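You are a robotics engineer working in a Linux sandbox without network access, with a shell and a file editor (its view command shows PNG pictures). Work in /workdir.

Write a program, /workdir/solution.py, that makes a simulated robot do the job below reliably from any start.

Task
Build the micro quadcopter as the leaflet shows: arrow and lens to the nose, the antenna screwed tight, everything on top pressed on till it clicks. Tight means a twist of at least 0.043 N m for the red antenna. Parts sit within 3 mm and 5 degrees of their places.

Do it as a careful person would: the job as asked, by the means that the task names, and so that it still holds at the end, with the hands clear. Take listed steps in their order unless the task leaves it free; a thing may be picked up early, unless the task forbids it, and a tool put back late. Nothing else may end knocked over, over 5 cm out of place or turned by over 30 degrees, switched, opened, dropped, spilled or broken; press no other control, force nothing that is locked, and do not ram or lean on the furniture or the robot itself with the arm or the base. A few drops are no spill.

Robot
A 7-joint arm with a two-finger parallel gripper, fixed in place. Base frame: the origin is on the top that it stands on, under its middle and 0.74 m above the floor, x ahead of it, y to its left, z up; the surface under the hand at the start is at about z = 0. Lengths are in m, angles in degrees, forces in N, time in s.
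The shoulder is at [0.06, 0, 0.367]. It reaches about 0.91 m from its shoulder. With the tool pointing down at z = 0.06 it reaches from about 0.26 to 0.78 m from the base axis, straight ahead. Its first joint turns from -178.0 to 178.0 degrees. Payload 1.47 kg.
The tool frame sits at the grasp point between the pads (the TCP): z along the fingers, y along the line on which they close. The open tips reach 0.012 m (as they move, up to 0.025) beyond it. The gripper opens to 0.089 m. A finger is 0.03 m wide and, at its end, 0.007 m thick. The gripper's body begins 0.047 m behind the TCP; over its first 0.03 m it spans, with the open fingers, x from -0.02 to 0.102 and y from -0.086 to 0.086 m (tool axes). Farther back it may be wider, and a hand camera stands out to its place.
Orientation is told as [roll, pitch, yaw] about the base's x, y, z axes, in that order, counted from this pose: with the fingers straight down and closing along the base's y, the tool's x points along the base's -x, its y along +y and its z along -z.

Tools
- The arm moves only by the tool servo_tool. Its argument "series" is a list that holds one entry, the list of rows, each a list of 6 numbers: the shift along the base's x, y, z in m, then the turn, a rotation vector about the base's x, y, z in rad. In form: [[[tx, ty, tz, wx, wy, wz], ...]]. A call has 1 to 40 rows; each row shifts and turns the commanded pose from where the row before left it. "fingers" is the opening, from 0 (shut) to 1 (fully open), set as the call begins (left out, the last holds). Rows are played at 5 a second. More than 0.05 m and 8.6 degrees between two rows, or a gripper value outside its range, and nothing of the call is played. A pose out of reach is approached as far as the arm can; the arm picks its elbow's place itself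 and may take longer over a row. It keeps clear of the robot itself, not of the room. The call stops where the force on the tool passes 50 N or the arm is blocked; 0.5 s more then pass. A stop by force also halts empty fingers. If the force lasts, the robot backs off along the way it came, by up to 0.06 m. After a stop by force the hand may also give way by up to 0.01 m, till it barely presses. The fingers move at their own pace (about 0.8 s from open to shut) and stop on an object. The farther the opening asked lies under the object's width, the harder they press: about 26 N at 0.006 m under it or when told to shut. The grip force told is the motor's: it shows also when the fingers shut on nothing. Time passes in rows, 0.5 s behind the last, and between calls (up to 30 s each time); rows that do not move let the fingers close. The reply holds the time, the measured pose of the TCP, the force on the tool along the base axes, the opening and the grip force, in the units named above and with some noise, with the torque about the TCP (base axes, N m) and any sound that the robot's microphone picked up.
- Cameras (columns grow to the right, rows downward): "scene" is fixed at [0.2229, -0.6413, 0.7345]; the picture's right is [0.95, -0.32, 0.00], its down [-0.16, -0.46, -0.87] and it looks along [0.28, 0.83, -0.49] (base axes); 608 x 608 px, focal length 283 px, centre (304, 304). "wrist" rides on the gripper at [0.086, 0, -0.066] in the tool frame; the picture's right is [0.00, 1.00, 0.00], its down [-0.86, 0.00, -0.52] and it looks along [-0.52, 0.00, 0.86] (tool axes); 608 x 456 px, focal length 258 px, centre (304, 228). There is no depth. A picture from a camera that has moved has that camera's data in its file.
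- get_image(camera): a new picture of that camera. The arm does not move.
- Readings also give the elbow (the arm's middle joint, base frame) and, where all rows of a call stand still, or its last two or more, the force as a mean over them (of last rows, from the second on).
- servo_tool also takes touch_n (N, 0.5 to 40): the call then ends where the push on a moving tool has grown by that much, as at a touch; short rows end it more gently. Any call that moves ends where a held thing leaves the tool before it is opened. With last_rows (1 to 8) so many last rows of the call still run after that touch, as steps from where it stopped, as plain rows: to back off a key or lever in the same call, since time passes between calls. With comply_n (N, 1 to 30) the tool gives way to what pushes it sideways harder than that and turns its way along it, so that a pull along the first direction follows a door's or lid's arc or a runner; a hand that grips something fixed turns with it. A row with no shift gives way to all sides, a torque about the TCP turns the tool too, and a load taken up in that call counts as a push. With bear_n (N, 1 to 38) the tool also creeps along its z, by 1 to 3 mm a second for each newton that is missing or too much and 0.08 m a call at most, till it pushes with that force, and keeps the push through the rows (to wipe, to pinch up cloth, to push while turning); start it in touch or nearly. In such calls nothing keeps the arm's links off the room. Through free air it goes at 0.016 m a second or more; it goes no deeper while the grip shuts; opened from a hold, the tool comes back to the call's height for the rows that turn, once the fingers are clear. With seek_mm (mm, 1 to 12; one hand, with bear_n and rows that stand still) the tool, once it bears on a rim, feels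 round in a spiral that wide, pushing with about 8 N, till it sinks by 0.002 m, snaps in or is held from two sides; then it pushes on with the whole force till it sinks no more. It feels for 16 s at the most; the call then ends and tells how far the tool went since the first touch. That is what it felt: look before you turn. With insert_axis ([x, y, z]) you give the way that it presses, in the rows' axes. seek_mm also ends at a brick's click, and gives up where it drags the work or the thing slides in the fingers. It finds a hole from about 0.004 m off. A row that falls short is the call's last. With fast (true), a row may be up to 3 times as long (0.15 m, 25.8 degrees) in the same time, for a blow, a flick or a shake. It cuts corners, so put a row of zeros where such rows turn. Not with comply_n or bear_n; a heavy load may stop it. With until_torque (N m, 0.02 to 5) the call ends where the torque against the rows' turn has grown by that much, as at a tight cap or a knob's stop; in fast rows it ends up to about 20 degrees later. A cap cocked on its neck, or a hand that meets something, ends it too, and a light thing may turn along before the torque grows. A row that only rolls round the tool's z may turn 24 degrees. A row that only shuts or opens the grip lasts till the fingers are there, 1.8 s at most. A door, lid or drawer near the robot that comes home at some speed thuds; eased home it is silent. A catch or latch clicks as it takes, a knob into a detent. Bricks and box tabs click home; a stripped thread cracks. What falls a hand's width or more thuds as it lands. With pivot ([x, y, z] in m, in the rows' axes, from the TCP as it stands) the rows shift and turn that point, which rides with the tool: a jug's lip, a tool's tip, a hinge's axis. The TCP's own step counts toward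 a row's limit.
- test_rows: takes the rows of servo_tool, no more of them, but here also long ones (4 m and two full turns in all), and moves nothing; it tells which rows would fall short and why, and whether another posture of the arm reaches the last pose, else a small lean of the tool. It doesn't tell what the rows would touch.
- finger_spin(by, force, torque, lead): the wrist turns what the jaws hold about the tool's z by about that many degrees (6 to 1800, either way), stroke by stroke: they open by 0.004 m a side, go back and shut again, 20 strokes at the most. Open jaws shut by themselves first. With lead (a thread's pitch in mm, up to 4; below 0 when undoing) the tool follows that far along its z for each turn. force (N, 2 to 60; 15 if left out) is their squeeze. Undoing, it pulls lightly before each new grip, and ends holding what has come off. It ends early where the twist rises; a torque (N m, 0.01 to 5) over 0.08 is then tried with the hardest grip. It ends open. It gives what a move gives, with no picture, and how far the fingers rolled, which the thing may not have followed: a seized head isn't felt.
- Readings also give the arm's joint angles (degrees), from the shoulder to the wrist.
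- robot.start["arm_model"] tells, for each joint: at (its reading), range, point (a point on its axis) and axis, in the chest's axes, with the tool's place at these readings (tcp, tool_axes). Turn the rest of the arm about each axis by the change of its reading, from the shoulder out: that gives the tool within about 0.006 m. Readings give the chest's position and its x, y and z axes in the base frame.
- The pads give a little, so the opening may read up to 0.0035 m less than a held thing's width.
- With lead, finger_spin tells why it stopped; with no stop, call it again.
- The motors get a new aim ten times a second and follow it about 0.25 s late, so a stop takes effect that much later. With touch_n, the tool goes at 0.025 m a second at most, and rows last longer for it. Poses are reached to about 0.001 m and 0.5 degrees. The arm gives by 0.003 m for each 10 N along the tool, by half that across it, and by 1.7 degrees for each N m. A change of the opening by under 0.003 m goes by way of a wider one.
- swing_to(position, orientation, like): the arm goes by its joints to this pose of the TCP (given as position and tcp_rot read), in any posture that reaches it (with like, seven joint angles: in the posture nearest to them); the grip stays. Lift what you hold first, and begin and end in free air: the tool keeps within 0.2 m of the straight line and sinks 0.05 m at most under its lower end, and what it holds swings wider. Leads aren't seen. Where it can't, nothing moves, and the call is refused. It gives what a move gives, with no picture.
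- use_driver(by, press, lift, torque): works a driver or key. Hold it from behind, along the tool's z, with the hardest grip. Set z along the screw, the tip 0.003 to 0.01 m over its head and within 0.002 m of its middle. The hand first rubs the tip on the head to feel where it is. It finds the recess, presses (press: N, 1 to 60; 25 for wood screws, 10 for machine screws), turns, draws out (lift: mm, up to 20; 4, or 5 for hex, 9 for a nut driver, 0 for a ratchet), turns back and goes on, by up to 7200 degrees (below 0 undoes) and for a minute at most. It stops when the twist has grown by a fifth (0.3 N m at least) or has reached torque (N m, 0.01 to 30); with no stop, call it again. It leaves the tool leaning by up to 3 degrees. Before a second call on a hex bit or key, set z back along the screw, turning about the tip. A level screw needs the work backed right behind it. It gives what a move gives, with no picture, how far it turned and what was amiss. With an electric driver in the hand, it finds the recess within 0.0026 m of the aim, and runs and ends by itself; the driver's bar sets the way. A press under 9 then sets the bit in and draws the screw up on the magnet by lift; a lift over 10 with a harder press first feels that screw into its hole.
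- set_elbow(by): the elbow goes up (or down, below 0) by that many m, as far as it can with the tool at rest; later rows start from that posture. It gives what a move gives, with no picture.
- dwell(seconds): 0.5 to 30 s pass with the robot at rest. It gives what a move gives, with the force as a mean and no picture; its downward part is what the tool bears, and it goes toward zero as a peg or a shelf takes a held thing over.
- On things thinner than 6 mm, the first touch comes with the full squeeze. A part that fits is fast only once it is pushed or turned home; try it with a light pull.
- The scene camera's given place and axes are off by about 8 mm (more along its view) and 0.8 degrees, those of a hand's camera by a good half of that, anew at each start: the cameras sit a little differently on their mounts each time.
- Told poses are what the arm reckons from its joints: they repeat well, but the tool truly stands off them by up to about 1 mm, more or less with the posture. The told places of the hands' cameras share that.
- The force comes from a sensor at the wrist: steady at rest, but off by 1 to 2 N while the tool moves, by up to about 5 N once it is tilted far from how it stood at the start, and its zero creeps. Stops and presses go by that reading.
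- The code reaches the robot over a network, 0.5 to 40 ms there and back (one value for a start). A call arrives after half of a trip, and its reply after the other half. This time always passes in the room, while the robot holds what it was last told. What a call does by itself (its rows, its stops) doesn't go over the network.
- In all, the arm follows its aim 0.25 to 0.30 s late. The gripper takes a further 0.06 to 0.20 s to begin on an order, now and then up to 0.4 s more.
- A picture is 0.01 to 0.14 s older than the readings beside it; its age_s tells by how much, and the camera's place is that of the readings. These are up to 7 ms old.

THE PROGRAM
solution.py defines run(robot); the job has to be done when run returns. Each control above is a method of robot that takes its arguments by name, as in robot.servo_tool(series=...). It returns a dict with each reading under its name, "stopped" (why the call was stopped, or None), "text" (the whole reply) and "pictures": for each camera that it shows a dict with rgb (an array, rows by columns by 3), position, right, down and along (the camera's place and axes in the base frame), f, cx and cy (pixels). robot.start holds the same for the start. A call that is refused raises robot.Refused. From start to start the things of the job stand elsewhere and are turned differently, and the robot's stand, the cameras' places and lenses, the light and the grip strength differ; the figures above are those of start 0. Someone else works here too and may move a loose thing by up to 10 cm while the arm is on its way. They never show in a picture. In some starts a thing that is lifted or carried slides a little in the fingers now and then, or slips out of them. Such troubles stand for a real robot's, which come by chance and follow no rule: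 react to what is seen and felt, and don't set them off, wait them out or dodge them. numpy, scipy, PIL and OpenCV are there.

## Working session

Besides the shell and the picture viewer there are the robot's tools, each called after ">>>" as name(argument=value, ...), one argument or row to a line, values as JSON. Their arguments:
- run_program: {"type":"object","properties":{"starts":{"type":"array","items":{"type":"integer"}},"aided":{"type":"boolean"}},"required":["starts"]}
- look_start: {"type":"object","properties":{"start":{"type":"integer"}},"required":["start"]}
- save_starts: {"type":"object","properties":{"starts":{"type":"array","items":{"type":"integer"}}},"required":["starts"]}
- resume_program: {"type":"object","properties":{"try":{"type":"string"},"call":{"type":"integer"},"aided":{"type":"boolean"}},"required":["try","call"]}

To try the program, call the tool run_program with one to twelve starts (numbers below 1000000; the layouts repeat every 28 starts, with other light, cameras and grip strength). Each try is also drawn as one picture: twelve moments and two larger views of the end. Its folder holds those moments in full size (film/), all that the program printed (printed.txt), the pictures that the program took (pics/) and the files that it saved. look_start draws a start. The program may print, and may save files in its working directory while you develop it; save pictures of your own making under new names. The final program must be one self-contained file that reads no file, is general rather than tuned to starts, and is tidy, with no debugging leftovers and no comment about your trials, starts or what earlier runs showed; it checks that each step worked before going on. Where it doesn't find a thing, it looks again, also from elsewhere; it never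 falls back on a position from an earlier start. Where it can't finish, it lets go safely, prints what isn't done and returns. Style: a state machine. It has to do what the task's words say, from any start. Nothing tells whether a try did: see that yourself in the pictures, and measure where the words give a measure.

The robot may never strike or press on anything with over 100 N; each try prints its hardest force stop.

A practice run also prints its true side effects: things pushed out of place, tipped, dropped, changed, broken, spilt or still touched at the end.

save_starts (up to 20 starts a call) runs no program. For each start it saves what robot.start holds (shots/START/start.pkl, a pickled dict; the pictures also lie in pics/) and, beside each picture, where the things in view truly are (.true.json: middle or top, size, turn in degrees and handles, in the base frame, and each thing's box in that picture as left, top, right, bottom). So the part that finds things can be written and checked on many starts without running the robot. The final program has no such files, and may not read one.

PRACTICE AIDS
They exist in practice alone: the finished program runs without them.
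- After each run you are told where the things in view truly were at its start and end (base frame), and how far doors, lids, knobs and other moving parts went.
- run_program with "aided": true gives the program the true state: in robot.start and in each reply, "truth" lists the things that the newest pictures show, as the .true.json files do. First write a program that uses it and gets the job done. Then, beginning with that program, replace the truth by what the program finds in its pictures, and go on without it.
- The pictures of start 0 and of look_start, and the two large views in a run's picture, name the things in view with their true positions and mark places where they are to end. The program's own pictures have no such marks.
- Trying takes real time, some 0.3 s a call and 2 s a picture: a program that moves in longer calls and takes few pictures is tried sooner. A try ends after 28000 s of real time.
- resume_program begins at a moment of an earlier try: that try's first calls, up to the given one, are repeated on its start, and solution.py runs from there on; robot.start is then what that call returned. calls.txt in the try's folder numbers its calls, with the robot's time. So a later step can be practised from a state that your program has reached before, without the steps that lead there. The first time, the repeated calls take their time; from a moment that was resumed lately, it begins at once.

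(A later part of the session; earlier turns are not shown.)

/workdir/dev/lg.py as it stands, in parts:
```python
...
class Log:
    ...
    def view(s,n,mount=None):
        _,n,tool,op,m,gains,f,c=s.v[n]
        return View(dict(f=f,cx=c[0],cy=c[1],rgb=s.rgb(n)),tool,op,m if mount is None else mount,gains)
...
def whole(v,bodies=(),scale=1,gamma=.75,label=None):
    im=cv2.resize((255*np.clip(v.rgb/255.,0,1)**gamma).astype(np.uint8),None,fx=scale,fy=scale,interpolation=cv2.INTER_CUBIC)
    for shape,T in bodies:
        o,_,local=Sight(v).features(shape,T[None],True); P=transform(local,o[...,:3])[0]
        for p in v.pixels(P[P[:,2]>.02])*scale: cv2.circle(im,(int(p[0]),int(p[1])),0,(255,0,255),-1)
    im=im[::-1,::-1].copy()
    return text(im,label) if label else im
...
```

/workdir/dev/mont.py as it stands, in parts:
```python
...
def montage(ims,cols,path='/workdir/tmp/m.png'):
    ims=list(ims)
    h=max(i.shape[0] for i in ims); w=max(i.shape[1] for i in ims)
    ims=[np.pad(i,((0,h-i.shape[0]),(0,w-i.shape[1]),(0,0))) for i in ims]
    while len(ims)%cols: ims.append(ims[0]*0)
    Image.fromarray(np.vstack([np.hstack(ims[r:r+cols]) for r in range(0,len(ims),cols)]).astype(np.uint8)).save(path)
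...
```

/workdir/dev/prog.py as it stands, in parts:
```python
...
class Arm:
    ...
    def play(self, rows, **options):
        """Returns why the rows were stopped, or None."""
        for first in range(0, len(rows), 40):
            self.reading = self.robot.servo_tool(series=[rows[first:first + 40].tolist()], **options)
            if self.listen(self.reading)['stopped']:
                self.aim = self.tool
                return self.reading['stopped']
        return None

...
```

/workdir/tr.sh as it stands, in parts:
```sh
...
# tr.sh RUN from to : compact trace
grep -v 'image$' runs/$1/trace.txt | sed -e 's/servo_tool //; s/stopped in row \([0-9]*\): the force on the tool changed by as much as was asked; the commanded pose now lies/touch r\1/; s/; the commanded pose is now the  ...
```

```bash
cd /workdir && sed -n 375,657p runs/050_start119/trace.txt | grep -v 'image$' | sed -e 's/servo_tool //; s/stopped in row \([0-9]*\): the force on the tool changed by as much as was asked; the commanded pose now lies/touch r\1/; s/; the commanded pose is now the measured one//; s/ *{} */ /; s/, /,/g' -e "s/'//g" | cut -c1-210
```

```text
  pressed clicked=True height 1.0
  #319 t=557.9 1 {fingers: 0.731} p=[0.5259,0.2725,0.0662] rot=[0.1,-10.2,-134.1] F=[0.2,-0.7,0.5] w=0.0649 g=0.1 j=[16,44,18,99,-20,50,-1]
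  #320 t=559.4 5 p=[0.526,0.2727,0.1061] rot=[0.1,-10.1,-134.1] F=[0.1,-0.7,0.2] w=0.0649 g=0.1 j=[15,40,19,100,-19,54,-2]
== check #320 t=559.4 tries=0 built=8 duct (525.4,271.6,38.0) tilt 0.2 yaw -0.1 score 0.72
  on_seat True clicked=True score 0.81 off (0.3,-0.0,0.8) tilt 0.2 yaw 1.0
== choose #321 t=559.4 tries=0 built=9 
== inspect #321 t=559.4 tries=0 built=9 orange propeller (762.2,362.3,18.1) tilt 0.0 yaw 113.1 score 0.87
  #323 t=562.1 9 {fingers: 1.0} p=[0.7416,0.3507,0.0961] rot=[6.3,18.8,-133.7] F=[0.1,-0.5,0.2] w=0.0888 g=0.2 j=[18,67,16,60,-22,36,-8]
  #326 t=567.0 21 {fingers: 1.0} p=[0.7398,0.3492,0.0946] rot=[-19.8,1.0,119.9] F=[0.2,-0.7,0.1] w=0.0888 g=0.1 j=[29,65,-4,62,5,34,85]
== grip #327 t=567.0 tries=0 built=9 orange propeller (762.0,362.4,18.1) tilt 0.0 yaw 113.1 score 0.78
  grip_for 0.7s direct=True w=11.4 open=27.4 lean=20 slant=20 heading=-4 at=[ 0.   7.8 31.9]
  #328 t=569.4 1 {fingers: 0.308} p=[0.7398,0.3491,0.0944] rot=[-19.8,1.1,119.9] F=[0.0,-0.7,0.4] w=0.0275 g=0.1 j=[29,65,-4,62,5,34,85]
  #330 t=573.6 18 p=[0.7548,0.3587,0.09] rot=[-0.1,20.2,-156.9] F=[0.2,-0.8,0.7] w=0.0275 g=0.1 j=[23,72,9,51,-15,38,11]
  confirm True (762.0,362.3,18.1) tilt 0.0 yaw 113.1
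  #333 t=576.0 9 {touch_n: 4} p=[0.7549,0.3592,0.0504] rot=[0.2,20.0,-156.8] F=[0.1,-0.8,0.5] w=0.0275 g=0.1 j=[24,78,9,45,-15,38,11]
  #334 t=577.1 1 {fingers: 0.0} p=[0.7552,0.3592,0.052] rot=[0.2,20.1,-156.8] F=[0.1,-0.6,3.0] w=0.0107 g=27.5 j=[24,78,9,45,-15,38,11]
  #335 t=578.2 4 p=[0.7541,0.3584,0.0596] rot=[0.3,19.8,-156.8] F=[0.2,-0.5,1.2] w=0.0 g=22.8 j=[24,76,8,47,-14,38,11] STOP stopped in row 3: the held thing left the tool
  !! grip: the orange propeller slipped out of the fingers
== find_fallen #335 t=578.2 tries=1 built=9 orange propeller (760.8,361.2,25.7) tilt 0.3 yaw 113.1 score 0.78
  #336 t=579.9 4 {touch_n: 5} p=[0.7539,0.358,0.089] rot=[0.3,19.6,-156.8] F=[0.0,-0.9,0.5] w=0.0 g=22.1 j=[23,72,9,50,-14,40,11]
  #338 t=582.5 10 {fingers: 1.0} p=[0.7521,0.3574,0.176] rot=[0.9,20.0,-150.0] F=[0.2,-0.8,0.3] w=0.0888 g=0.0 j=[21,62,12,55,-14,44,3]
  #341 t=586.9 19 {fingers: 1.0} p=[0.7366,0.3011,0.1622] rot=[-20.1,0.7,119.7] F=[0.5,-0.9,0.7] w=0.0888 g=0.0 j=[27,52,-4,74,7,34,79]
  discover 0.4s missing 0 frame (475.2,229.5,26.0) tilt 0.0 yaw 0.0
     orange propeller (777.6,364.7,6.2) tilt 64.6 yaw -96.2 0.65
== choose #342 t=586.9 tries=1 built=9 
== inspect #342 t=586.9 tries=1 built=9 orange propeller (800.7,256.5,0.1) tilt 0.0 yaw -78.8 score 0.85
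  #344 t=592.0 16 {fingers: 1.0} p=[0.7772,0.2453,0.078] rot=[-11.6,16.4,163.1] F=[0.3,-0.7,0.5] w=0.0888 g=0.1 j=[17,65,3,64,-4,31,36]
  #347 t=597.4 23 {fingers: 1.0} p=[0.7771,0.2496,0.0781] rot=[20.2,1.3,-74.7] F=[0.3,-0.6,0.3] w=0.0888 g=0.1 j=[6,68,23,62,-34,34,-69]
== grip #348 t=597.4 tries=1 built=9 orange propeller (801.0,256.2,0.1) tilt 0.0 yaw 101.1 score 0.82
  grip_for 0.3s direct=True w=11.4 open=27.4 lean=40 slant=40 heading=52 at=[-5.3  3.  33. ]
  #349 t=600.2 1 {fingers: 0.308} p=[0.7771,0.2496,0.0781] rot=[20.2,1.3,-74.8] F=[0.2,-0.6,0.4] w=0.0275 g=0.0 j=[6,68,23,62,-34,34,-69]
  #351 t=603.5 14 p=[0.7985,0.2497,0.0726] rot=[0.2,40.0,-108.5] F=[0.2,-0.9,0.7] w=0.0275 g=0.1 j=[-7,84,45,48,-9,40,-71]
  confirm True (801.0,256.1,0.1) tilt 0.0 yaw 101.2
  #354 t=605.7 8 {touch_n: 4} p=[0.798,0.2499,0.0323] rot=[0.1,40.0,-109.0] F=[0.3,-0.9,0.4] w=0.0275 g=0.1 j=[-4,91,45,40,-9,40,-73]
  #355 t=606.5 1 {touch_n: 4} p=[0.7988,0.2498,0.0332] rot=[0.1,40.0,-108.9] F=[0.3,-0.9,0.2] w=0.0275 g=0.2 j=[-4,91,45,40,-9,40,-73]
  #356 t=607.6 1 {fingers: 0.0} p=[0.7988,0.2498,0.0331] rot=[0.1,40.0,-108.9] F=[0.2,-0.7,0.2] w=0.012 g=27.5 j=[-4,91,45,40,-9,40,-73]
  #357 t=608.9 4 p=[0.7986,0.2497,0.0729] rot=[0.1,40.0,-108.9] F=[0.2,-0.9,0.3] w=0.012 g=27.6 j=[-7,84,45,48,-9,39,-70]
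  hold moved 0.75 turned 0.9 score 0.52 part (800.9,255.6,39.3) tilt 0.9 yaw 101.4
== seat #358 t=608.9 tries=1 built=9 orange propeller (801.0,256.1,0.1) tilt 0.0 yaw 101.2 score 0.82
  #359 t=610.2 set_elbow  {by: 0.3} p=[0.7987,0.2499,0.0731] rot=[-0.1,39.9,-108.9] F=[0.5,-1.0,0.3] w=0.012 g=27.8 j=[-2,80,31,47,11,40,-78]
  #361 t=617.9 33 p=[0.4194,0.1894,0.1029] rot=[0.3,40.8,149.8] F=[0.0,-0.6,0.5] w=0.012 g=27.6 j=[116,50,-61,151,16,4,80]
  hold moved 0.07 turned 0.2 score 0.58 part (425.1,185.7,69.5) tilt 0.3 yaw -0.0
  frame (474.8,229.9,26.0) tilt 0.0 yaw 0.2
  #363 t=619.2 3 {touch_n: 3} p=[0.4187,0.1905,0.094] rot=[-0.2,40.8,149.6] F=[0.3,-0.7,0.7] w=0.012 g=27.8 j=[115,50,-59,151,16,3,80]
  #364 t=621.1 7 {touch_n: 3} p=[0.4186,0.1907,0.0874] rot=[-0.2,40.8,149.6] F=[0.4,-0.7,0.4] w=0.012 g=27.6 j=[114,51,-57,150,16,2,81]
  #365 t=621.9 1 p=[0.4189,0.1908,0.0861] rot=[-0.2,40.7,149.6] F=[0.5,-0.6,0.6] w=0.012 g=28.0 j=[113,51,-57,150,16,2,81]
  #366 t=622.6 1 p=[0.4188,0.1908,0.0862] rot=[-0.2,40.7,149.6] F=[0.4,-0.7,0.5] w=0.012 g=27.6 j=[113,51,-57,150,16,2,81]
  #367 t=623.3 1 p=[0.4188,0.1908,0.0856] rot=[-0.2,40.8,149.6] F=[0.4,-0.8,1.4] w=0.012 g=27.7 j=[113,51,-57,150,16,2,81]
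  #368 t=624.0 1 p=[0.4189,0.191,0.0846] rot=[-0.2,40.6,149.6] F=[0.1,-0.4,1.1] w=0.012 g=27.6 j=[113,51,-57,150,16,2,81] HEARD snap
  pressed clicked=True height -0.2
  #369 t=625.2 1 {fingers: 0.207} p=[0.4188,0.1909,0.0845] rot=[-0.3,41.1,149.5] F=[0.1,-0.6,0.5] w=0.0181 g=0.0 j=[113,52,-57,150,17,2,81]
  #370 t=626.5 4 p=[0.4184,0.1903,0.1241] rot=[-0.4,41.1,149.5] F=[0.2,-0.8,0.7] w=0.0181 g=0.0 j=[121,48,-66,152,16,7,78]
== check #370 t=626.5 tries=1 built=9 orange propeller (424.6,187.5,51.1) tilt 0.2 yaw 0.1 score 0.82
  on_seat True clicked=True score 0.90 off (-0.1,-0.2,0.2) tilt 0.2 yaw -0.2
== choose #371 t=626.5 tries=0 built=10 
== inspect #371 t=626.5 tries=0 built=10 green propeller (497.1,345.4,18.1) tilt 0.0 yaw 114.5 score 0.87
  #372 t=628.7 set_elbow  {by: 0.3} p=[0.4188,0.1906,0.1244] rot=[-0.5,41.2,149.4] F=[0.3,-0.5,0.4] w=0.0181 g=0.1 j=[87,19,-46,146,-73,27,143]
  #374 t=632.9 13 {fingers: 1.0} p=[0.4987,0.3441,0.0992] rot=[0.1,0.0,-164.9] F=[0.4,-0.5,0.1] w=0.0888 g=0.1 j=[35,36,3,107,-3,37,25]
  #377 t=637.4 18 {fingers: 1.0} p=[0.4957,0.3442,0.0993] rot=[-0.1,-0.1,74.8] F=[0.2,-0.7,0.3] w=0.0888 g=0.1 j=[55,37,-18,108,18,38,132]
== grip #378 t=637.4 tries=0 built=10 green propeller (497.3,345.5,18.1) tilt 0.0 yaw -65.5 score 0.84
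  grip_for 0.3s direct=True w=11.4 open=27.4 lean=10 slant=10 heading=77 at=[ 3.6  0.  28. ]
  #379 t=639.5 1 {fingers: 0.308} p=[0.4956,0.3443,0.0996] rot=[-0.1,-0.1,74.9] F=[0.1,-0.8,0.1] w=0.0273 g=0.0 j=[55,37,-18,108,18,38,132]
  #381 t=646.4 31 p=[0.4987,0.3426,0.0863] rot=[0.1,10.1,-65.5] F=[0.2,-0.8,0.3] w=0.0273 g=0.1 j=[5,43,32,109,-20,34,-68]
  confirm True (497.2,345.5,18.1) tilt 0.0 yaw -65.6
  #384 t=648.8 9 {touch_n: 4} p=[0.4985,0.3418,0.0463] rot=[0.1,10.1,-65.5] F=[0.0,-0.6,0.3] w=0.0273 g=0.0 j=[7,48,29,108,-22,30,-67]
  #385 t=649.9 1 {fingers: 0.0} p=[0.4985,0.3417,0.0463] rot=[0.1,10.1,-65.5] F=[-0.1,-0.5,0.3] w=0.012 g=28.6 j=[7,48,29,108,-22,30,-67]
  #386 t=651.2 4 p=[0.4984,0.3418,0.0869] rot=[0.1,10.1,-65.5] F=[0.0,-0.7,-0.1] w=0.012 g=27.6 j=[5,42,32,109,-20,34,-68]
  hold moved 0.40 turned 0.2 score 0.68 part (497.0,345.2,59.0) tilt 0.2 yaw -65.6
== seat #387 t=651.2 tries=0 built=10 green propeller (497.2,345.5,18.1) tilt 0.0 yaw -65.6 score 0.84
  #389 t=656.4 22 p=[0.4202,0.2714,0.0986] rot=[0.3,10.2,-179.6] F=[0.5,-0.8,0.2] w=0.012 g=27.6 j=[34,20,2,138,-27,15,62]
  hold moved 0.66 turned 0.4 score 0.65 part (424.3,271.2,71.2) tilt 0.4 yaw -179.5
  frame (475.0,229.1,26.0) tilt 0.0 yaw 0.2
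  #391 t=657.7 3 {touch_n: 3} p=[0.4207,0.2709,0.088] rot=[-0.2,10.3,179.8] F=[0.1,-0.5,0.3] w=0.012 g=27.9 j=[35,22,1,138,-28,13,63]
  #392 t=659.6 7 {touch_n: 3} p=[0.4205,0.2709,0.0816] rot=[-0.2,10.3,179.9] F=[0.2,-0.7,0.3] w=0.012 g=28.0 j=[35,23,0,138,-29,12,64]
  #393 t=660.3 1 p=[0.4207,0.2707,0.0804] rot=[-0.2,10.3,179.9] F=[0.3,-0.7,0.3] w=0.012 g=28.0 j=[36,23,0,138,-29,12,64]
  #394 t=661.1 1 p=[0.4208,0.2711,0.0794] rot=[-0.2,10.3,179.9] F=[1.1,-0.2,0.1] w=0.012 g=28.2 j=[36,23,0,138,-30,12,64] HEARD snap
  pressed clicked=True height 0.7
  #395 t=662.0 1 {fingers: 0.207} p=[0.4209,0.2711,0.0801] rot=[0.3,10.2,180.0] F=[0.1,-0.6,0.2] w=0.0181 g=0.0 j=[36,23,0,138,-29,13,64]
  #396 t=663.3 4 p=[0.4202,0.2716,0.1193] rot=[0.3,10.2,180.0] F=[0.2,-0.7,0.2] w=0.0181 g=0.1 j=[33,16,4,139,-24,18,59]
== check #396 t=663.3 tries=0 built=10 green propeller (424.9,271.1,52.0) tilt 0.3 yaw -180.0 score 0.84
  on_seat True clicked=True score 0.76 off (-0.1,-0.1,0.2) tilt 0.2 yaw -0.1
== choose #397 t=663.3 tries=0 built=11 
== inspect #397 t=663.3 tries=0 built=11 green propeller (517.0,72.7,0.1) tilt 0.0 yaw -14.3 score 0.84
  #399 t=667.2 10 {fingers: 1.0} p=[0.5189,0.0711,0.0815] rot=[0.2,-0.1,165.1] F=[0.3,-0.5,0.1] w=0.0888 g=0.0 j=[5,26,4,129,-4,25,27]
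  #402 t=671.4 18 {fingers: 1.0} p=[0.5171,0.0748,0.0814] rot=[0.1,-0.1,-75.0] F=[0.1,-0.6,-0.1] w=0.0888 g=0.0 j=[-19,29,27,129,-28,28,-75]
== grip #403 t=671.4 tries=0 built=11 green propeller (516.9,72.5,0.1) tilt 0.0 yaw 165.5 score 0.80
  grip_for 0.3s direct=True w=11.4 open=18.4 lean=10 slant=10 heading=-53 at=[-7.4  4.3 33.4]
  #404 t=673.4 1 {fingers: 0.207} p=[0.5172,0.0748,0.0814] rot=[0.1,-0.1,-75.1] F=[0.3,-0.8,0.0] w=0.0181 g=0.0 j=[-19,29,27,129,-28,28,-75]
  #406 t=678.4 22 p=[0.5231,0.0657,0.0736] rot=[-0.1,10.0,135.3] F=[0.1,-0.7,0.0] w=0.0181 g=0.0 j=[25,27,-14,134,-7,14,64]
  confirm True (516.8,72.6,0.1) tilt 0.0 yaw 165.6
  #409 t=680.8 9 {touch_n: 4} p=[0.5227,0.0659,0.0336] rot=[0.0,10.0,135.9] F=[0.0,-0.7,0.2] w=0.0181 g=0.0 j=[24,34,-13,132,-6,9,64]
  #410 t=681.9 1 {fingers: 0.0} p=[0.5228,0.066,0.0337] rot=[-0.1,9.9,135.9] F=[0.1,-0.4,0.4] w=0.012 g=27.7 j=[24,34,-13,132,-6,9,64]
  #411 t=683.3 4 p=[0.5223,0.0654,0.0735] rot=[0.0,9.9,135.9] F=[0.1,-0.5,0.2] w=0.012 g=27.6 j=[25,27,-14,134,-7,14,63]
  hold moved 0.06 turned 0.2 score 0.32 part (515.9,71.6,39.9) tilt 0.1 yaw 165.4
== seat #412 t=683.3 tries=0 built=11 green propeller (516.8,72.6,0.1) tilt 0.0 yaw 165.6 score 0.80
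  #414 t=685.5 8 p=[0.5324,0.1832,0.1047] rot=[-0.3,9.6,150.6] F=[0.0,-0.5,0.1] w=0.012 g=28.2 j=[32,26,-9,126,-9,22,62]
  hold moved 0.11 turned 0.4 score 0.39 part (524.6,187.9,71.1) tilt 0.4 yaw 179.8
  frame (475.0,229.1,26.0) tilt 0.0 yaw 0.2
  #416 t=686.8 3 {touch_n: 3} p=[0.5327,0.1829,0.0945] rot=[0.0,9.9,151.1] F=[0.1,-0.7,0.2] w=0.012 g=27.4 j=[31,28,-8,126,-11,21,63]
  #417 t=688.8 7 {touch_n: 3} p=[0.5326,0.183,0.0876] rot=[0.0,9.8,151.1] F=[0.3,-0.3,-0.1] w=0.012 g=27.9 j=[31,29,-8,125,-11,20,63]
  #418 t=689.5 1 p=[0.5328,0.183,0.0876] rot=[0.0,9.8,151.1] F=[0.1,-0.5,0.1] w=0.012 g=27.9 j=[31,29,-8,125,-11,20,63]
  #419 t=690.2 1 p=[0.5327,0.183,0.0865] rot=[0.0,9.8,151.1] F=[0.0,-0.5,0.2] w=0.012 g=27.9 j=[31,29,-8,125,-11,20,63]
  #420 t=690.9 1 p=[0.533,0.1829,0.0858] rot=[0.0,9.8,151.1] F=[-0.1,-0.7,0.9] w=0.012 g=28.3 j=[31,29,-8,125,-11,20,63]
  #421 t=691.6 1 p=[0.5329,0.1829,0.0858] rot=[0.0,9.8,151.1] F=[0.0,-0.6,1.1] w=0.012 g=27.4 j=[31,29,-8,125,-11,20,63]
  #422 t=692.4 1 p=[0.5329,0.1831,0.0848] rot=[-0.1,9.8,151.1] F=[-0.2,-0.6,0.6] w=0.012 g=28.0 j=[31,29,-8,125,-11,20,63] HEARD snap
  pressed clicked=True height -0.1
  #423 t=693.3 1 {fingers: 0.207} p=[0.5328,0.1831,0.0848] rot=[-0.1,9.8,151.1] F=[0.2,-0.7,0.1] w=0.0189 g=0.0 j=[31,29,-8,125,-11,20,63]
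  #424 t=694.8 5 p=[0.5329,0.1832,0.125] rot=[-0.1,9.8,151.1] F=[0.1,-0.5,0.3] w=0.0189 g=0.1 j=[31,23,-8,126,-11,25,62]
== check #424 t=694.8 tries=0 built=11 green propeller (525.1,187.6,51.2) tilt 0.1 yaw -179.8 score 0.80
  on_seat True clicked=True score 0.72 off (-0.2,-0.0,0.5) tilt 0.1 yaw -0.2
== choose #425 t=694.8 tries=0 built=12 
== inspect #425 t=694.8 tries=0 built=12 orange propeller (777.6,364.7,6.2) tilt 64.6 yaw -96.2 score 0.65
  #427 t=698.6 11 {fingers: 1.0} p=[0.751,0.353,0.0801] rot=[-9.4,17.7,178.3] F=[-0.3,-1.2,-0.3] w=0.0888 g=0.1 j=[24,71,6,54,-8,36,31]
  #430 t=703.7 21 {fingers: 1.0} p=[0.7486,0.357,0.0803] rot=[19.5,4.1,-74.1] F=[-0.4,-0.7,-0.6] w=0.0888 g=0.1 j=[16,73,22,53,-30,39,-65]
== grip #431 t=703.7 tries=0 built=12 orange propeller (777.5,364.8,4.5) tilt 65.2 yaw 84.8 score 0.73
  grip_for 2.3s None
  !! grip: there is no grip on the orange propeller
== choose #431 t=703.7 tries=1 built=12 
== inspect #431 t=703.7 tries=1 built=12 orange propeller (777.5,364.8,4.5) tilt 65.2 yaw 84.8 score 0.73
  #433 t=710.3 13 {fingers: 1.0} p=[0.7515,0.3558,0.0804] rot=[11.3,16.7,-118.1] F=[0.0,-0.5,0.3] w=0.0888 g=0.1 j=[20,72,15,52,-20,38,-24]
  #436 t=715.6 23 {fingers: 1.0} p=[0.7488,0.352,0.0782] rot=[-19.8,1.0,119.6] F=[-0.2,-0.6,0.3] w=0.0888 g=0.1 j=[30,70,-5,55,6,35,84]
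== grip #437 t=715.6 tries=1 built=12 orange propeller (777.8,365.2,6.7) tilt 66.2 yaw 84.7 score 0.67
  grip_for 2.4s None
  !! grip: there is no grip on the orange propeller
== choose #437 t=715.6 tries=2 built=12 
== inspect #437 t=715.6 tries=2 built=12 orange propeller (777.8,365.2,6.7) tilt 66.2 yaw 84.7 score 0.67
  #439 t=722.7 15 {fingers: 1.0} p=[0.7509,0.3528,0.0801] rot=[-9.4,17.7,178.3] F=[-0.2,-0.7,0.3] w=0.0888 g=0.1 j=[24,71,6,54,-8,36,31]
  #442 t=728.3 21 {fingers: 1.0} p=[0.7517,0.3568,0.0814] rot=[19.4,4.1,-74.1] F=[-0.2,-0.6,0.0] w=0.0888 g=0.1 j=[16,74,22,51,-29,40,-66]
== grip #443 t=728.3 tries=2 built=12 orange propeller (777.9,365.0,5.8) tilt 66.2 yaw 84.9 score 0.75
  grip_for 1.9s direct=False w=49.2 open=75.2 lean=26 slant=44 heading=155 at=[ -7.8 -22.   10.4]
  #444 t=732.3 1 {fingers: 0.846} p=[0.7505,0.3571,0.0809] rot=[19.4,4.1,-74.0] F=[-0.4,-0.8,0.0] w=0.0756 g=0.1 j=[16,73,22,51,-30,39,-66]
  #446 t=736.7 19 p=[0.778,0.3578,0.0704] rot=[7.0,-25.1,0.5] F=[0.0,-0.7,0.4] w=0.0756 g=0.0 j=[16,81,27,43,-45,38,-136]
  confirm True (777.9,365.1,5.6) tilt 65.3 yaw 85.0
  #449 t=739.1 9 {touch_n: 4} p=[0.7779,0.3609,0.0309] rot=[7.5,-24.0,0.3] F=[0.1,-0.9,0.1] w=0.0756 g=0.0 j=[21,92,28,26,-41,41,-142]
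  #450 t=739.8 1 {touch_n: 4} p=[0.7778,0.3621,0.0306] rot=[7.4,-24.1,0.3] F=[0.1,-1.0,0.2] w=0.0756 g=0.0 j=[22,93,28,24,-40,42,-143]
  #451 t=741.3 1 {fingers: 0.0} p=[0.779,0.3615,0.033] rot=[7.5,-24.3,0.2] F=[0.6,-1.5,3.2] w=0.0137 g=27.8 j=[21,92,28,25,-41,41,-142]
  #452 t=742.8 1 {fingers: 0.846} p=[0.778,0.3623,0.0307] rot=[7.5,-24.2,0.2] F=[-0.1,-0.8,0.4] w=0.0756 g=0.1 j=[21,93,28,25,-41,41,-142]
  #453 t=744.5 5 p=[0.778,0.3575,0.071] rot=[7.4,-24.2,0.2] F=[-0.1,-0.6,0.3] w=0.0756 g=0.1 j=[16,81,27,42,-44,39,-137]
  !! grip: the fingers missed the orange propeller
== choose #453 t=744.5 tries=3 built=12 orange propeller (777.9,365.1,5.6) tilt 65.3 yaw 85.0 score 0.75
== inspect #453 t=744.5 tries=3 built=12 orange propeller (777.9,365.1,5.6) tilt 65.3 yaw 85.0 score 0.75
  #454 t=745.5 set_elbow  {by: 0.3} p=[0.778,0.3575,0.0712] rot=[7.5,-24.2,0.2] F=[-0.1,-0.7,0.1] w=0.0756 g=0.0 j=[18,80,22,42,-36,37,-139]
  #456 t=751.3 25 {fingers: 1.0} p=[0.751,0.355,0.0797] rot=[11.1,16.5,-118.1] F=[0.0,-1.0,-0.1] w=0.0888 g=0.1 j=[24,71,7,53,-10,37,-29]
  #459 t=756.5 23 {fingers: 1.0} p=[0.7489,0.3507,0.0787] rot=[-20.1,1.1,120.1] F=[-0.4,-0.6,0.1] w=0.0888 g=0.0 j=[34,71,-13,55,19,36,78]
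== grip #460 t=756.5 tries=3 built=12 orange propeller (778.1,361.4,5.1) tilt 90.2 yaw 65.6 score 0.66
  grip_for 2.1s direct=False w=1.0 open=19.0 lean=42 slant=88 heading=23 at=[ 14.2 -25.3   1.9]
  #461 t=760.3 1 {fingers: 0.214} p=[0.7489,0.3507,0.0786] rot=[-20.1,1.1,120.1] F=[-0.2,-0.7,0.0] w=0.0191 g=0.3 j=[34,71,-13,55,19,36,78]
  #463 t=765.7 24 p=[0.7863,0.3697,0.0713] rot=[-10.8,40.8,-133.6] F=[-0.2,-1.0,0.2] w=0.0191 g=0.0 j=[9,84,34,44,2,27,-47]
  confirm True (778.1,361.3,4.8) tilt 90.0 yaw 65.8
  #466 t=768.0 9 {touch_n: 4} p=[0.7813,0.3734,0.032] rot=[-10.8,40.8,-133.7] F=[0.1,-0.8,0.1] w=0.0191 g=0.0 j=[12,91,34,37,2,27,-48]
  #467 t=769.1 1 {fingers: 0.0} p=[0.7852,0.371,0.0342] rot=[-10.1,41.3,-133.1] F=[7.3,-0.4,-0.6] w=0.0021 g=23.7 j=[12,92,35,36,2,27,-49]
  #468 t=770.5 4 p=[0.7871,0.3695,0.0554] rot=[-10.2,41.3,-133.1] F=[1.4,-0.2,0.6] w=0.0 g=21.1 j=[10,87,34,42,2,26,-48] STOP stopped in row 4: the held thing left the tool
  !! grip: the orange propeller slipped out of the fingers
== find_fallen #468 t=770.5 tries=4 built=12 orange propeller (783.1,357.5,25.5) tilt 89.9 yaw 65.8 score 0.66
  #469 t=772.2 4 {touch_n: 5} p=[0.7858,0.3687,0.0838] rot=[-10.3,41.2,-133.2] F=[0.0,-0.9,0.2] w=0.0 g=20.8 j=[8,82,34,48,2,25,-47]
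  #471 t=775.4 13 {fingers: 1.0} p=[0.7616,0.3652,0.1571] rot=[6.7,18.9,-133.9] F=[-0.1,-0.7,0.1] w=0.0888 g=0.1 j=[24,68,7,46,-9,46,-14]
  #474 t=780.4 21 {fingers: 1.0} p=[0.754,0.3004,0.1436] rot=[-20.0,1.1,120.0] F=[0.0,-0.7,-0.1] w=0.0888 g=0.0 j=[29,58,-10,67,14,36,75]
  discover 0.5s missing 1 frame (475.0,229.1,26.0) tilt 0.0 yaw 0.2
== choose #475 t=780.4 tries=4 built=12 
== survey #475 t=780.4 tries=4 built=12 
  #477 t=784.7 16 {fingers: 1.0} p=[0.3437,0.297,0.2234] rot=[-0.2,0.0,-165.1] F=[0.0,-0.7,-0.2] w=0.0888 g=0.0 j=[43,-2,4,138,0,44,31]
  #480 t=787.3 10 {fingers: 1.0} p=[0.4739,0.0754,0.2238] rot=[-0.2,-0.2,150.0] F=[0.0,-0.7,-0.1] w=0.0888 g=0.1 j=[23,-1,-13,136,0,45,40]
  #483 t=789.9 10 {fingers: 1.0} p=[0.6232,0.2978,0.2242] rot=[0.3,-0.1,-165.1] F=[-0.2,-0.7,-0.2] w=0.0888 g=0.0 j=[30,38,-3,80,2,62,12]
  #486 t=792.7 10 {fingers: 1.0} p=[0.754,0.0766,0.2243] rot=[0.1,0.0,149.9] F=[-0.1,-0.6,-0.1] w=0.0888 g=0.1 j=[12,56,-12,50,10,75,33]
  #489 t=796.9 18 {fingers: 1.0} p=[0.7781,0.3325,0.2294] rot=[16.3,11.4,-103.3] F=[-0.2,-0.8,0.1] w=0.0888 g=0.0 j=[23,64,6,42,-8,55,-47]
  discover 2.2s missing 0 frame (475.0,229.1,26.0) tilt 0.0 yaw 0.2
     orange propeller (910.2,-0.2,0.7) tilt 17.8 yaw 75.0 0.53
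== choose #490 t=796.9 tries=6 built=12 
== inspect #490 t=796.9 tries=6 built=12 orange propeller (910.2,-0.2,0.7) tilt 17.8 yaw 75.0 score 0.53
  #492 t=803.7 20 {fingers: 1.0} p=[0.8667,0.0002,0.0705] rot=[19.4,30.1,-144.5] F=[-0.2,-0.7,0.6] w=0.0888 g=0.1 j=[1,74,-1,59,3,13,-32]
  #495 t=809.0 23 {fingers: 1.0} p=[0.8639,-0.0019,0.0679] rot=[-31.2,16.6,115.2] F=[0.0,-0.8,0.4] w=0.0888 g=0.1 j=[10,75,-15,58,34,16,40]
  discover 0.6s missing 1 frame (475.0,229.1,26.0) tilt 0.0 yaw 0.2
  !! inspect: the orange propeller is not where it was seen
== choose #496 t=809.0 tries=7 built=12 orange propeller (910.2,-0.2,0.7) tilt 17.8 yaw 75.0 score 0.53
== survey #496 t=809.0 tries=7 built=12 
  #498 t=815.3 24 {fingers: 1.0} p=[0.2361,0.0862,0.2148] rot=[19.8,1.6,135.3] F=[0.0,-0.6,0.0] w=0.0888 g=0.2 j=[65,-35,-34,162,-23,71,97]
  #501 t=819.1 16 {fingers: 1.0} p=[0.3344,0.2858,0.2254] rot=[0.1,-0.2,-135.1] F=[-0.1,-0.6,0.1] w=0.0888 g=0.0 j=[104,-9,-58,140,-11,45,10]
  #503 t=820.0 set_elbow  {by: 0.3} p=[0.3344,0.2857,0.2254] rot=[0.0,-0.2,-135.1] F=[-0.1,-0.6,-0.1] w=0.0888 g=0.0 j=[104,-9,-58,141,-11,45,10]
  !! straighten [104.0,-9.4,-57.5,140.6,-11.2,45.2,9.9] vs [ 46.  -5.   0. 141.   0.  44.   1.]
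  #505 t=822.8 11 p=[0.4749,0.2289,0.3401] rot=[0.2,0.1,179.1] F=[-0.2,-0.7,0.1] w=0.0888 g=0.0 j=[91,1,-63,114,0,65,29]
  #506 t=824.7 swing_to p=[0.475,0.229,0.3398] rot=[0.2,0.1,-151.2] F=[-0.1,-0.7,0.1] w=0.0888 g=0.0 j=[89,1,-60,114,0,65,0]
  #508 t=827.5 11 {fingers: 1.0} p=[0.4931,0.0662,0.2245] rot=[-0.1,-0.2,165.0] F=[0.0,-0.3,-0.1] w=0.0888 g=0.1 j=[78,7,-69,132,9,46,17]
  #510 t=828.4 set_elbow  {by: 0.3} p=[0.4931,0.0661,0.2245] rot=[-0.2,-0.1,165.1] F=[0.0,-0.7,0.0] w=0.0888 g=0.0 j=[78,7,-70,132,9,46,17]
  !! straighten [77.5,6.7,-69.5,132.3,9.0,45.7,16.8] vs [  9.   2.   0. 132.   0.  45.  23.]
  #512 t=831.1 10 p=[0.4747,0.23,0.3401] rot=[0.1,0.0,178.9] F=[0.1,-0.8,0.0] w=0.0888 g=0.0 j=[86,1,-57,114,1,65,30]
  #513 t=833.0 swing_to p=[0.4753,0.2296,0.3407] rot=[0.1,0.0,-150.9] F=[-0.1,-0.8,0.1] w=0.0888 g=0.1 j=[84,1,-55,114,1,65,-1]
  #515 t=835.6 10 {fingers: 1.0} p=[0.6143,0.2852,0.2243] rot=[-0.1,0.2,-135.4] F=[0.2,-0.8,0.6] w=0.0888 g=0.0 j=[57,42,-41,84,30,65,-34]
  #517 t=836.7 set_elbow  {by: 0.3} p=[0.6137,0.285,0.2237] rot=[-0.2,0.0,-135.2] F=[0.2,-0.7,0.1] w=0.0888 g=0.1 j=[45,38,-24,85,16,61,-27]
  #519 t=839.7 12 {fingers: 1.0} p=[0.7652,0.0468,0.2247] rot=[0.2,0.1,150.0] F=[0.0,-0.8,0.1] w=0.0888 g=0.0 j=[16,63,-32,42,28,81,25]
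  discover 3.0s missing 0 frame (475.0,229.1,26.0) tilt 0.0 yaw 0.2
     orange propeller (87.2,315.6,-0.7) tilt 15.9 yaw 113.8 0.40
== choose #520 t=839.7 tries=9 built=12 
== inspect #520 t=839.7 tries=9 built=12 orange propeller (87.2,315.6,-0.7) tilt 15.9 yaw 113.8 score 0.40
  #522 t=848.7 27 {fingers: 1.0} p=[0.0909,0.3185,0.0811] rot=[0.1,-0.1,-120.0] F=[0.0,-0.6,0.6] w=0.0888 g=0.1 j=[86,9,-2,159,1,12,24]
  #525 t=853.0 18 {fingers: 1.0} p=[0.0865,0.3176,0.0812] rot=[0.0,0.1,0.0] F=[-0.2,-0.9,0.2] w=0.0888 g=0.1 j=[63,10,19,159,-15,12,-84]
  #528 t=860.5 33 {fingers: 1.0} p=[0.0894,0.315,0.0814] rot=[-0.1,-0.2,120.1] F=[-0.1,-0.8,0.2] w=0.0888 g=0.0 j=[114,10,-25,159,21,12,130]
  #531 t=863.4 10 {fingers: 1.0} p=[0.0914,0.3151,0.0807] rot=[0.0,0.1,-179.8] F=[0.0,-0.9,0.0] w=0.0888 g=0.0 j=[100,9,-13,160,10,12,77]
  discover 3.2s missing 1 frame (475.0,229.1,26.0) tilt 0.0 yaw 0.2
  !! inspect: the orange propeller is not where it was seen
== choose #532 t=863.4 tries=10 built=12 orange propeller (87.2,315.6,-0.7) tilt 15.9 yaw 113.8 score 0.40
== survey #532 t=863.4 tries=10 built=12 
  #534 t=871.6 19 {fingers: 1.0} p=[0.275,0.1796,0.2244] rot=[0.1,0.2,-164.8] F=[-0.1,-0.8,0.1] w=0.0888 g=0.1 j=[79,-38,-42,161,-31,53,49]
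  #536 t=872.8 set_elbow  {by: 0.3} p=[0.2748,0.1796,0.2249] rot=[0.2,0.1,-164.7] F=[0.0,-0.7,0.1] w=0.0888 g=0.0 j=[52,-30,-13,162,-9,48,32]
  #538 t=875.8 12 {fingers: 1.0} p=[0.337,0.3606,0.2245] rot=[-0.2,0.1,-90.2] F=[-0.1,-0.8,-0.1] w=0.0888 g=0.0 j=[67,5,-14,129,2,46,-39]
  #541 t=878.8 12 {fingers: 1.0} p=[0.5541,0.1775,0.2246] rot=[-0.2,-0.4,-165.1] F=[0.1,-0.9,-0.2] w=0.0888 g=0.1 j=[50,20,-33,112,14,52,-5]
  #544 t=881.4 10 {fingers: 1.0} p=[0.6384,0.357,0.2247] rot=[-0.1,-0.1,-105.0] F=[-0.1,-1.0,0.0] w=0.0888 g=0.1 j=[40,50,-14,61,11,70,-48]
  #547 t=885.0 14 {fingers: 1.0} p=[0.7619,0.1403,0.239] rot=[-4.9,19.7,179.0] F=[0.0,-0.9,0.3] w=0.0888 g=0.1 j=[32,43,-28,81,29,42,-5]
  discover 0.9s missing 0 frame (475.0,229.1,26.0) tilt 0.0 yaw 0.2
     orange propeller (417.2,186.9,51.1) tilt 71.3 yaw 1.3 0.51
== choose #548 t=885.0 tries=12 built=12 
== inspect #548 t=885.0 tries=12 built=12 orange propeller (417.2,186.9,51.1) tilt 71.3 yaw 1.3 score 0.51
  #550 t=890.3 18 {fingers: 1.0} p=[0.4118,0.1841,0.1283] rot=[0.1,0.0,134.8] F=[-0.1,-0.9,-0.1] w=0.0888 g=0.0 j=[74,14,-44,144,20,28,58]
  #552 t=891.1 set_elbow  {by: 0.3} p=[0.4116,0.1841,0.1283] rot=[0.1,0.0,134.9] F=[-0.2,-0.6,0.1] w=0.0888 g=0.0 j=[74,14,-44,144,20,28,58]
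  #554 t=896.0 21 {fingers: 1.0} p=[0.4119,0.1902,0.1288] rot=[0.0,-0.1,-75.0] F=[-0.1,-0.7,0.0] w=0.0888 g=0.1 j=[50,10,-21,144,8,27,-82]
  #557 t=899.5 12 {fingers: 1.0} p=[0.4083,0.1895,0.1285] rot=[0.0,-0.2,0.1] F=[-0.1,-0.8,-0.1] w=0.0888 g=0.1 j=[38,9,-9,145,3,26,-154]
  #560 t=908.3 38 {fingers: 1.0} p=[0.4081,0.1866,0.1286] rot=[-0.2,0.0,75.2] F=[0.2,-0.9,-0.1] w=0.0888 g=0.1 j=[83,15,-52,144,25,29,115]
  discover 1.4s missing 0 frame (475.0,229.1,26.0) tilt 0.0 yaw 0.2
     orange propeller (591.0,3.4,14.6) tilt 88.0 yaw 70.0 0.56
  !! inspect: the orange propeller is not where it was seen
== finish #561 t=908.3 tries=13 built=12 orange propeller (417.2,186.9,51.1) tilt 71.3 yaw 1.3 score 0.51
  #562 t=911.5 set_elbow  {by: 0.3} p=[0.4081,0.1866,0.1287] rot=[-0.3,0.0,75.2] F=[0.1,-0.7,0.0] w=0.0888 g=0.1 j=[70,12,-39,144,16,27,121]
  #564 t=916.1 20 {fingers: 1.0} p=[0.557,0.2273,0.2343] rot=[0.3,-0.2,179.9] F=[0.0,-0.8,-0.1] w=0.0888 g=0.1 j=[54,24,-33,106,15,55,14]
```

```bash
cd /workdir && export OMP_NUM_THREADS=1 OPENBLAS_NUM_THREADS=1 && cat dev/lg.py && ls runs/050_start119 runs/050_start119/film && cat > tmp/m7.py <<'E'
import sys; sys.path.insert(0,'/workdir/dev')
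from lg import *
L=Log(sys.argv[1]); ns=list(map(int,sys.argv[2:]))
print(sorted(L.v)[-45:])
ims=[]
for n in ns:
    n=min(L.v,key=lambda k:abs(k-n))
    v=L.view(n)
    ims.append(whole(v,label=str(n)))
montage(ims,cols=3)
E
python tmp/m7.py 050_start119 465 472 475 478 490 561
```

```text
import sys,time,pickle,glob,re; sys.path.insert(0,'/workdir/dev')
import importlib, prog
from prog import *
from mont import montage
from off import overlay, text
from PIL import Image
exec(open('/workdir/dev/trace.py').read())
np.set_printoptions(precision=2,suppress=True,linewidth=160)
class Fake:
    Refused=type('Refused',(Exception,),{})
    def __init__(s,start): s.start=start
    def test_rows(s,**k): return {}
class Log:
    def __init__(s,name):
        s.dir=sorted(glob.glob(f'/workdir/runs/{name}'))[0]; s.e=[]
        with open(s.dir+'/log.pkl','rb') as f:
            while True:
                try: s.e.append(pickle.load(f))
                except EOFError: break
        s.start=s.e[0][1]
        s.v={e[1]:e for e in s.e if e[0]=='view'}
        s.states=[e for e in s.e if e[0]=='state']
        fs=sorted(glob.glob(s.dir+'/pics/*_wrist.png'),key=lambda f:int(f.split('/')[-1].split('_')[0]))
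        s.files=dict(zip(list(s.v)[::-1],fs[::-1]))
    def rgb(s,n): return np.array(Image.open(s.files[n]).convert('RGB'))
    def view(s,n,mount=None):
        _,n,tool,op,m,gains,f,c=s.v[n]
        return View(dict(f=f,cx=c[0],cy=c[1],rgb=s.rgb(n)),tool,op,m if mount is None else mount,gains)
    def views(s,a,b,mount=None): return [s.view(n,mount) for n in s.v if a<=n<=b]
    def state(s,n,name=None):
        return [e for e in s.states if e[2]<=n and (name is None or e[1]==name)][-1]
    def builder(s,n,name=None):
        e=s.state(n,name); b=Builder(Fake(s.start)); _restore(b,e[3]); T=e[3]['tool']
        b.arm.reading=dict(s.start,position=origin(T),tcp_rot=Rotation.from_matrix((T@FINGERS_DOWN)[:3,:3]).as_euler('xyz',degrees=True),grip_width=e[3]['opening'])
        return b
fmt=_fmt
def whole(v,bodies=(),scale=1,gamma=.75,label=None):
    im=cv2.resize((255*np.clip(v.rgb/255.,0,1)**gamma).astype(np.uint8),None,fx=scale,fy=scale,interpolation=cv2.INTER_CUBIC)
    for shape,T in bodies:
        o,_,local=Sight(v).features(shape,T[None],True); P=transform(local,o[...,:3])[0]
        for p in v.pixels(P[P[:,2]>.02])*scale: cv2.circle(im,(int(p[0]),int(p[1])),0,(255,0,255),-1)
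    im=im[::-1,::-1].copy()
    return text(im,label) if label else im
def zoom(v,point,size=.12,out=400,bodies=(),gamma=.75,label=None):
    loc=transform(inverse(v.camera),np.array(point)[None])[0]; c=v.pixels(loc); w=size*v.focal/max(loc[2],.05); s=out/w
    A=np.array([[s,0,out/2-s*(c[0]-.5)],[0,s,out/2-s*(c[1]-.5)]])
    im=cv2.warpAffine(v.rgb,A,(out,out),flags=cv2.INTER_CUBIC); im=(255*np.clip(im/255.,0,1)**gamma).astype(np.uint8)
    for shape,T in bodies:
        o,_,local=Sight(v).features(shape,T[None],True); P=transform(local,o[...,:3])[0]
        for p in (v.pixels(P[P[:,2]>.02])-c)*s+out/2: cv2.circle(im,(int(round(p[0])),int(round(p[1]))),1,(255,0,255),-1)
    im=im[::-1,::-1].copy()
    return text(im,label) if label else im
def flat(v,T,cx,cy,size,z=0,out=600,step=.01,gamma=.75):
    g=(np.arange(out)-out/2+.5)*size/out; Xg,Yg=np.meshgrid(g+cx,cy-g)
    P=transform(T,np.stack([Xg,Yg,Xg*0+z],-1)); im=v.sample(v.project(P),method=cv2.INTER_CUBIC)
    im=(255*np.clip(im/255.,0,1)**gamma).astype(np.uint8).copy()
    for x in np.arange(np.ceil((cx-size/2)/step),np.floor((cx+size/2)/step)+1)*step:
        for y in np.arange(np.ceil((cy-size/2)/step),np.floor((cy+size/2)/step)+1)*step:
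            cv2.drawMarker(im,(int((x-cx)/size*out+out/2),int((cy-y)/size*out+out/2)),(255,0,255) if round(x/step)%5 or round(y/step)%5 else (0,255,0),cv2.MARKER_CROSS,3)
    return im
runs/050_start119:
calls.txt
film
film.png
log.pkl
pics
printed.txt
solution.py
trace.txt

runs/050_start119/film:
00_0s.png
01_26s.png
02_65s.png
03_107s.png
04_136s.png
05_177s.png
06_219s.png
07_355s.png
08_442s.png
09_608s.png
10_751s.png
11_916s.png
[390, 397, 400, 403, 407, 412, 415, 425, 428, 431, 434, 437, 440, 443, 447, 457, 460, 464, 472, 475, 478, 481, 484, 487, 490, 493, 496, 499, 502, 509, 516, 520, 523, 526, 529, 532, 535, 539, 542, 545, 548, 551, 555, 558, 561]
```

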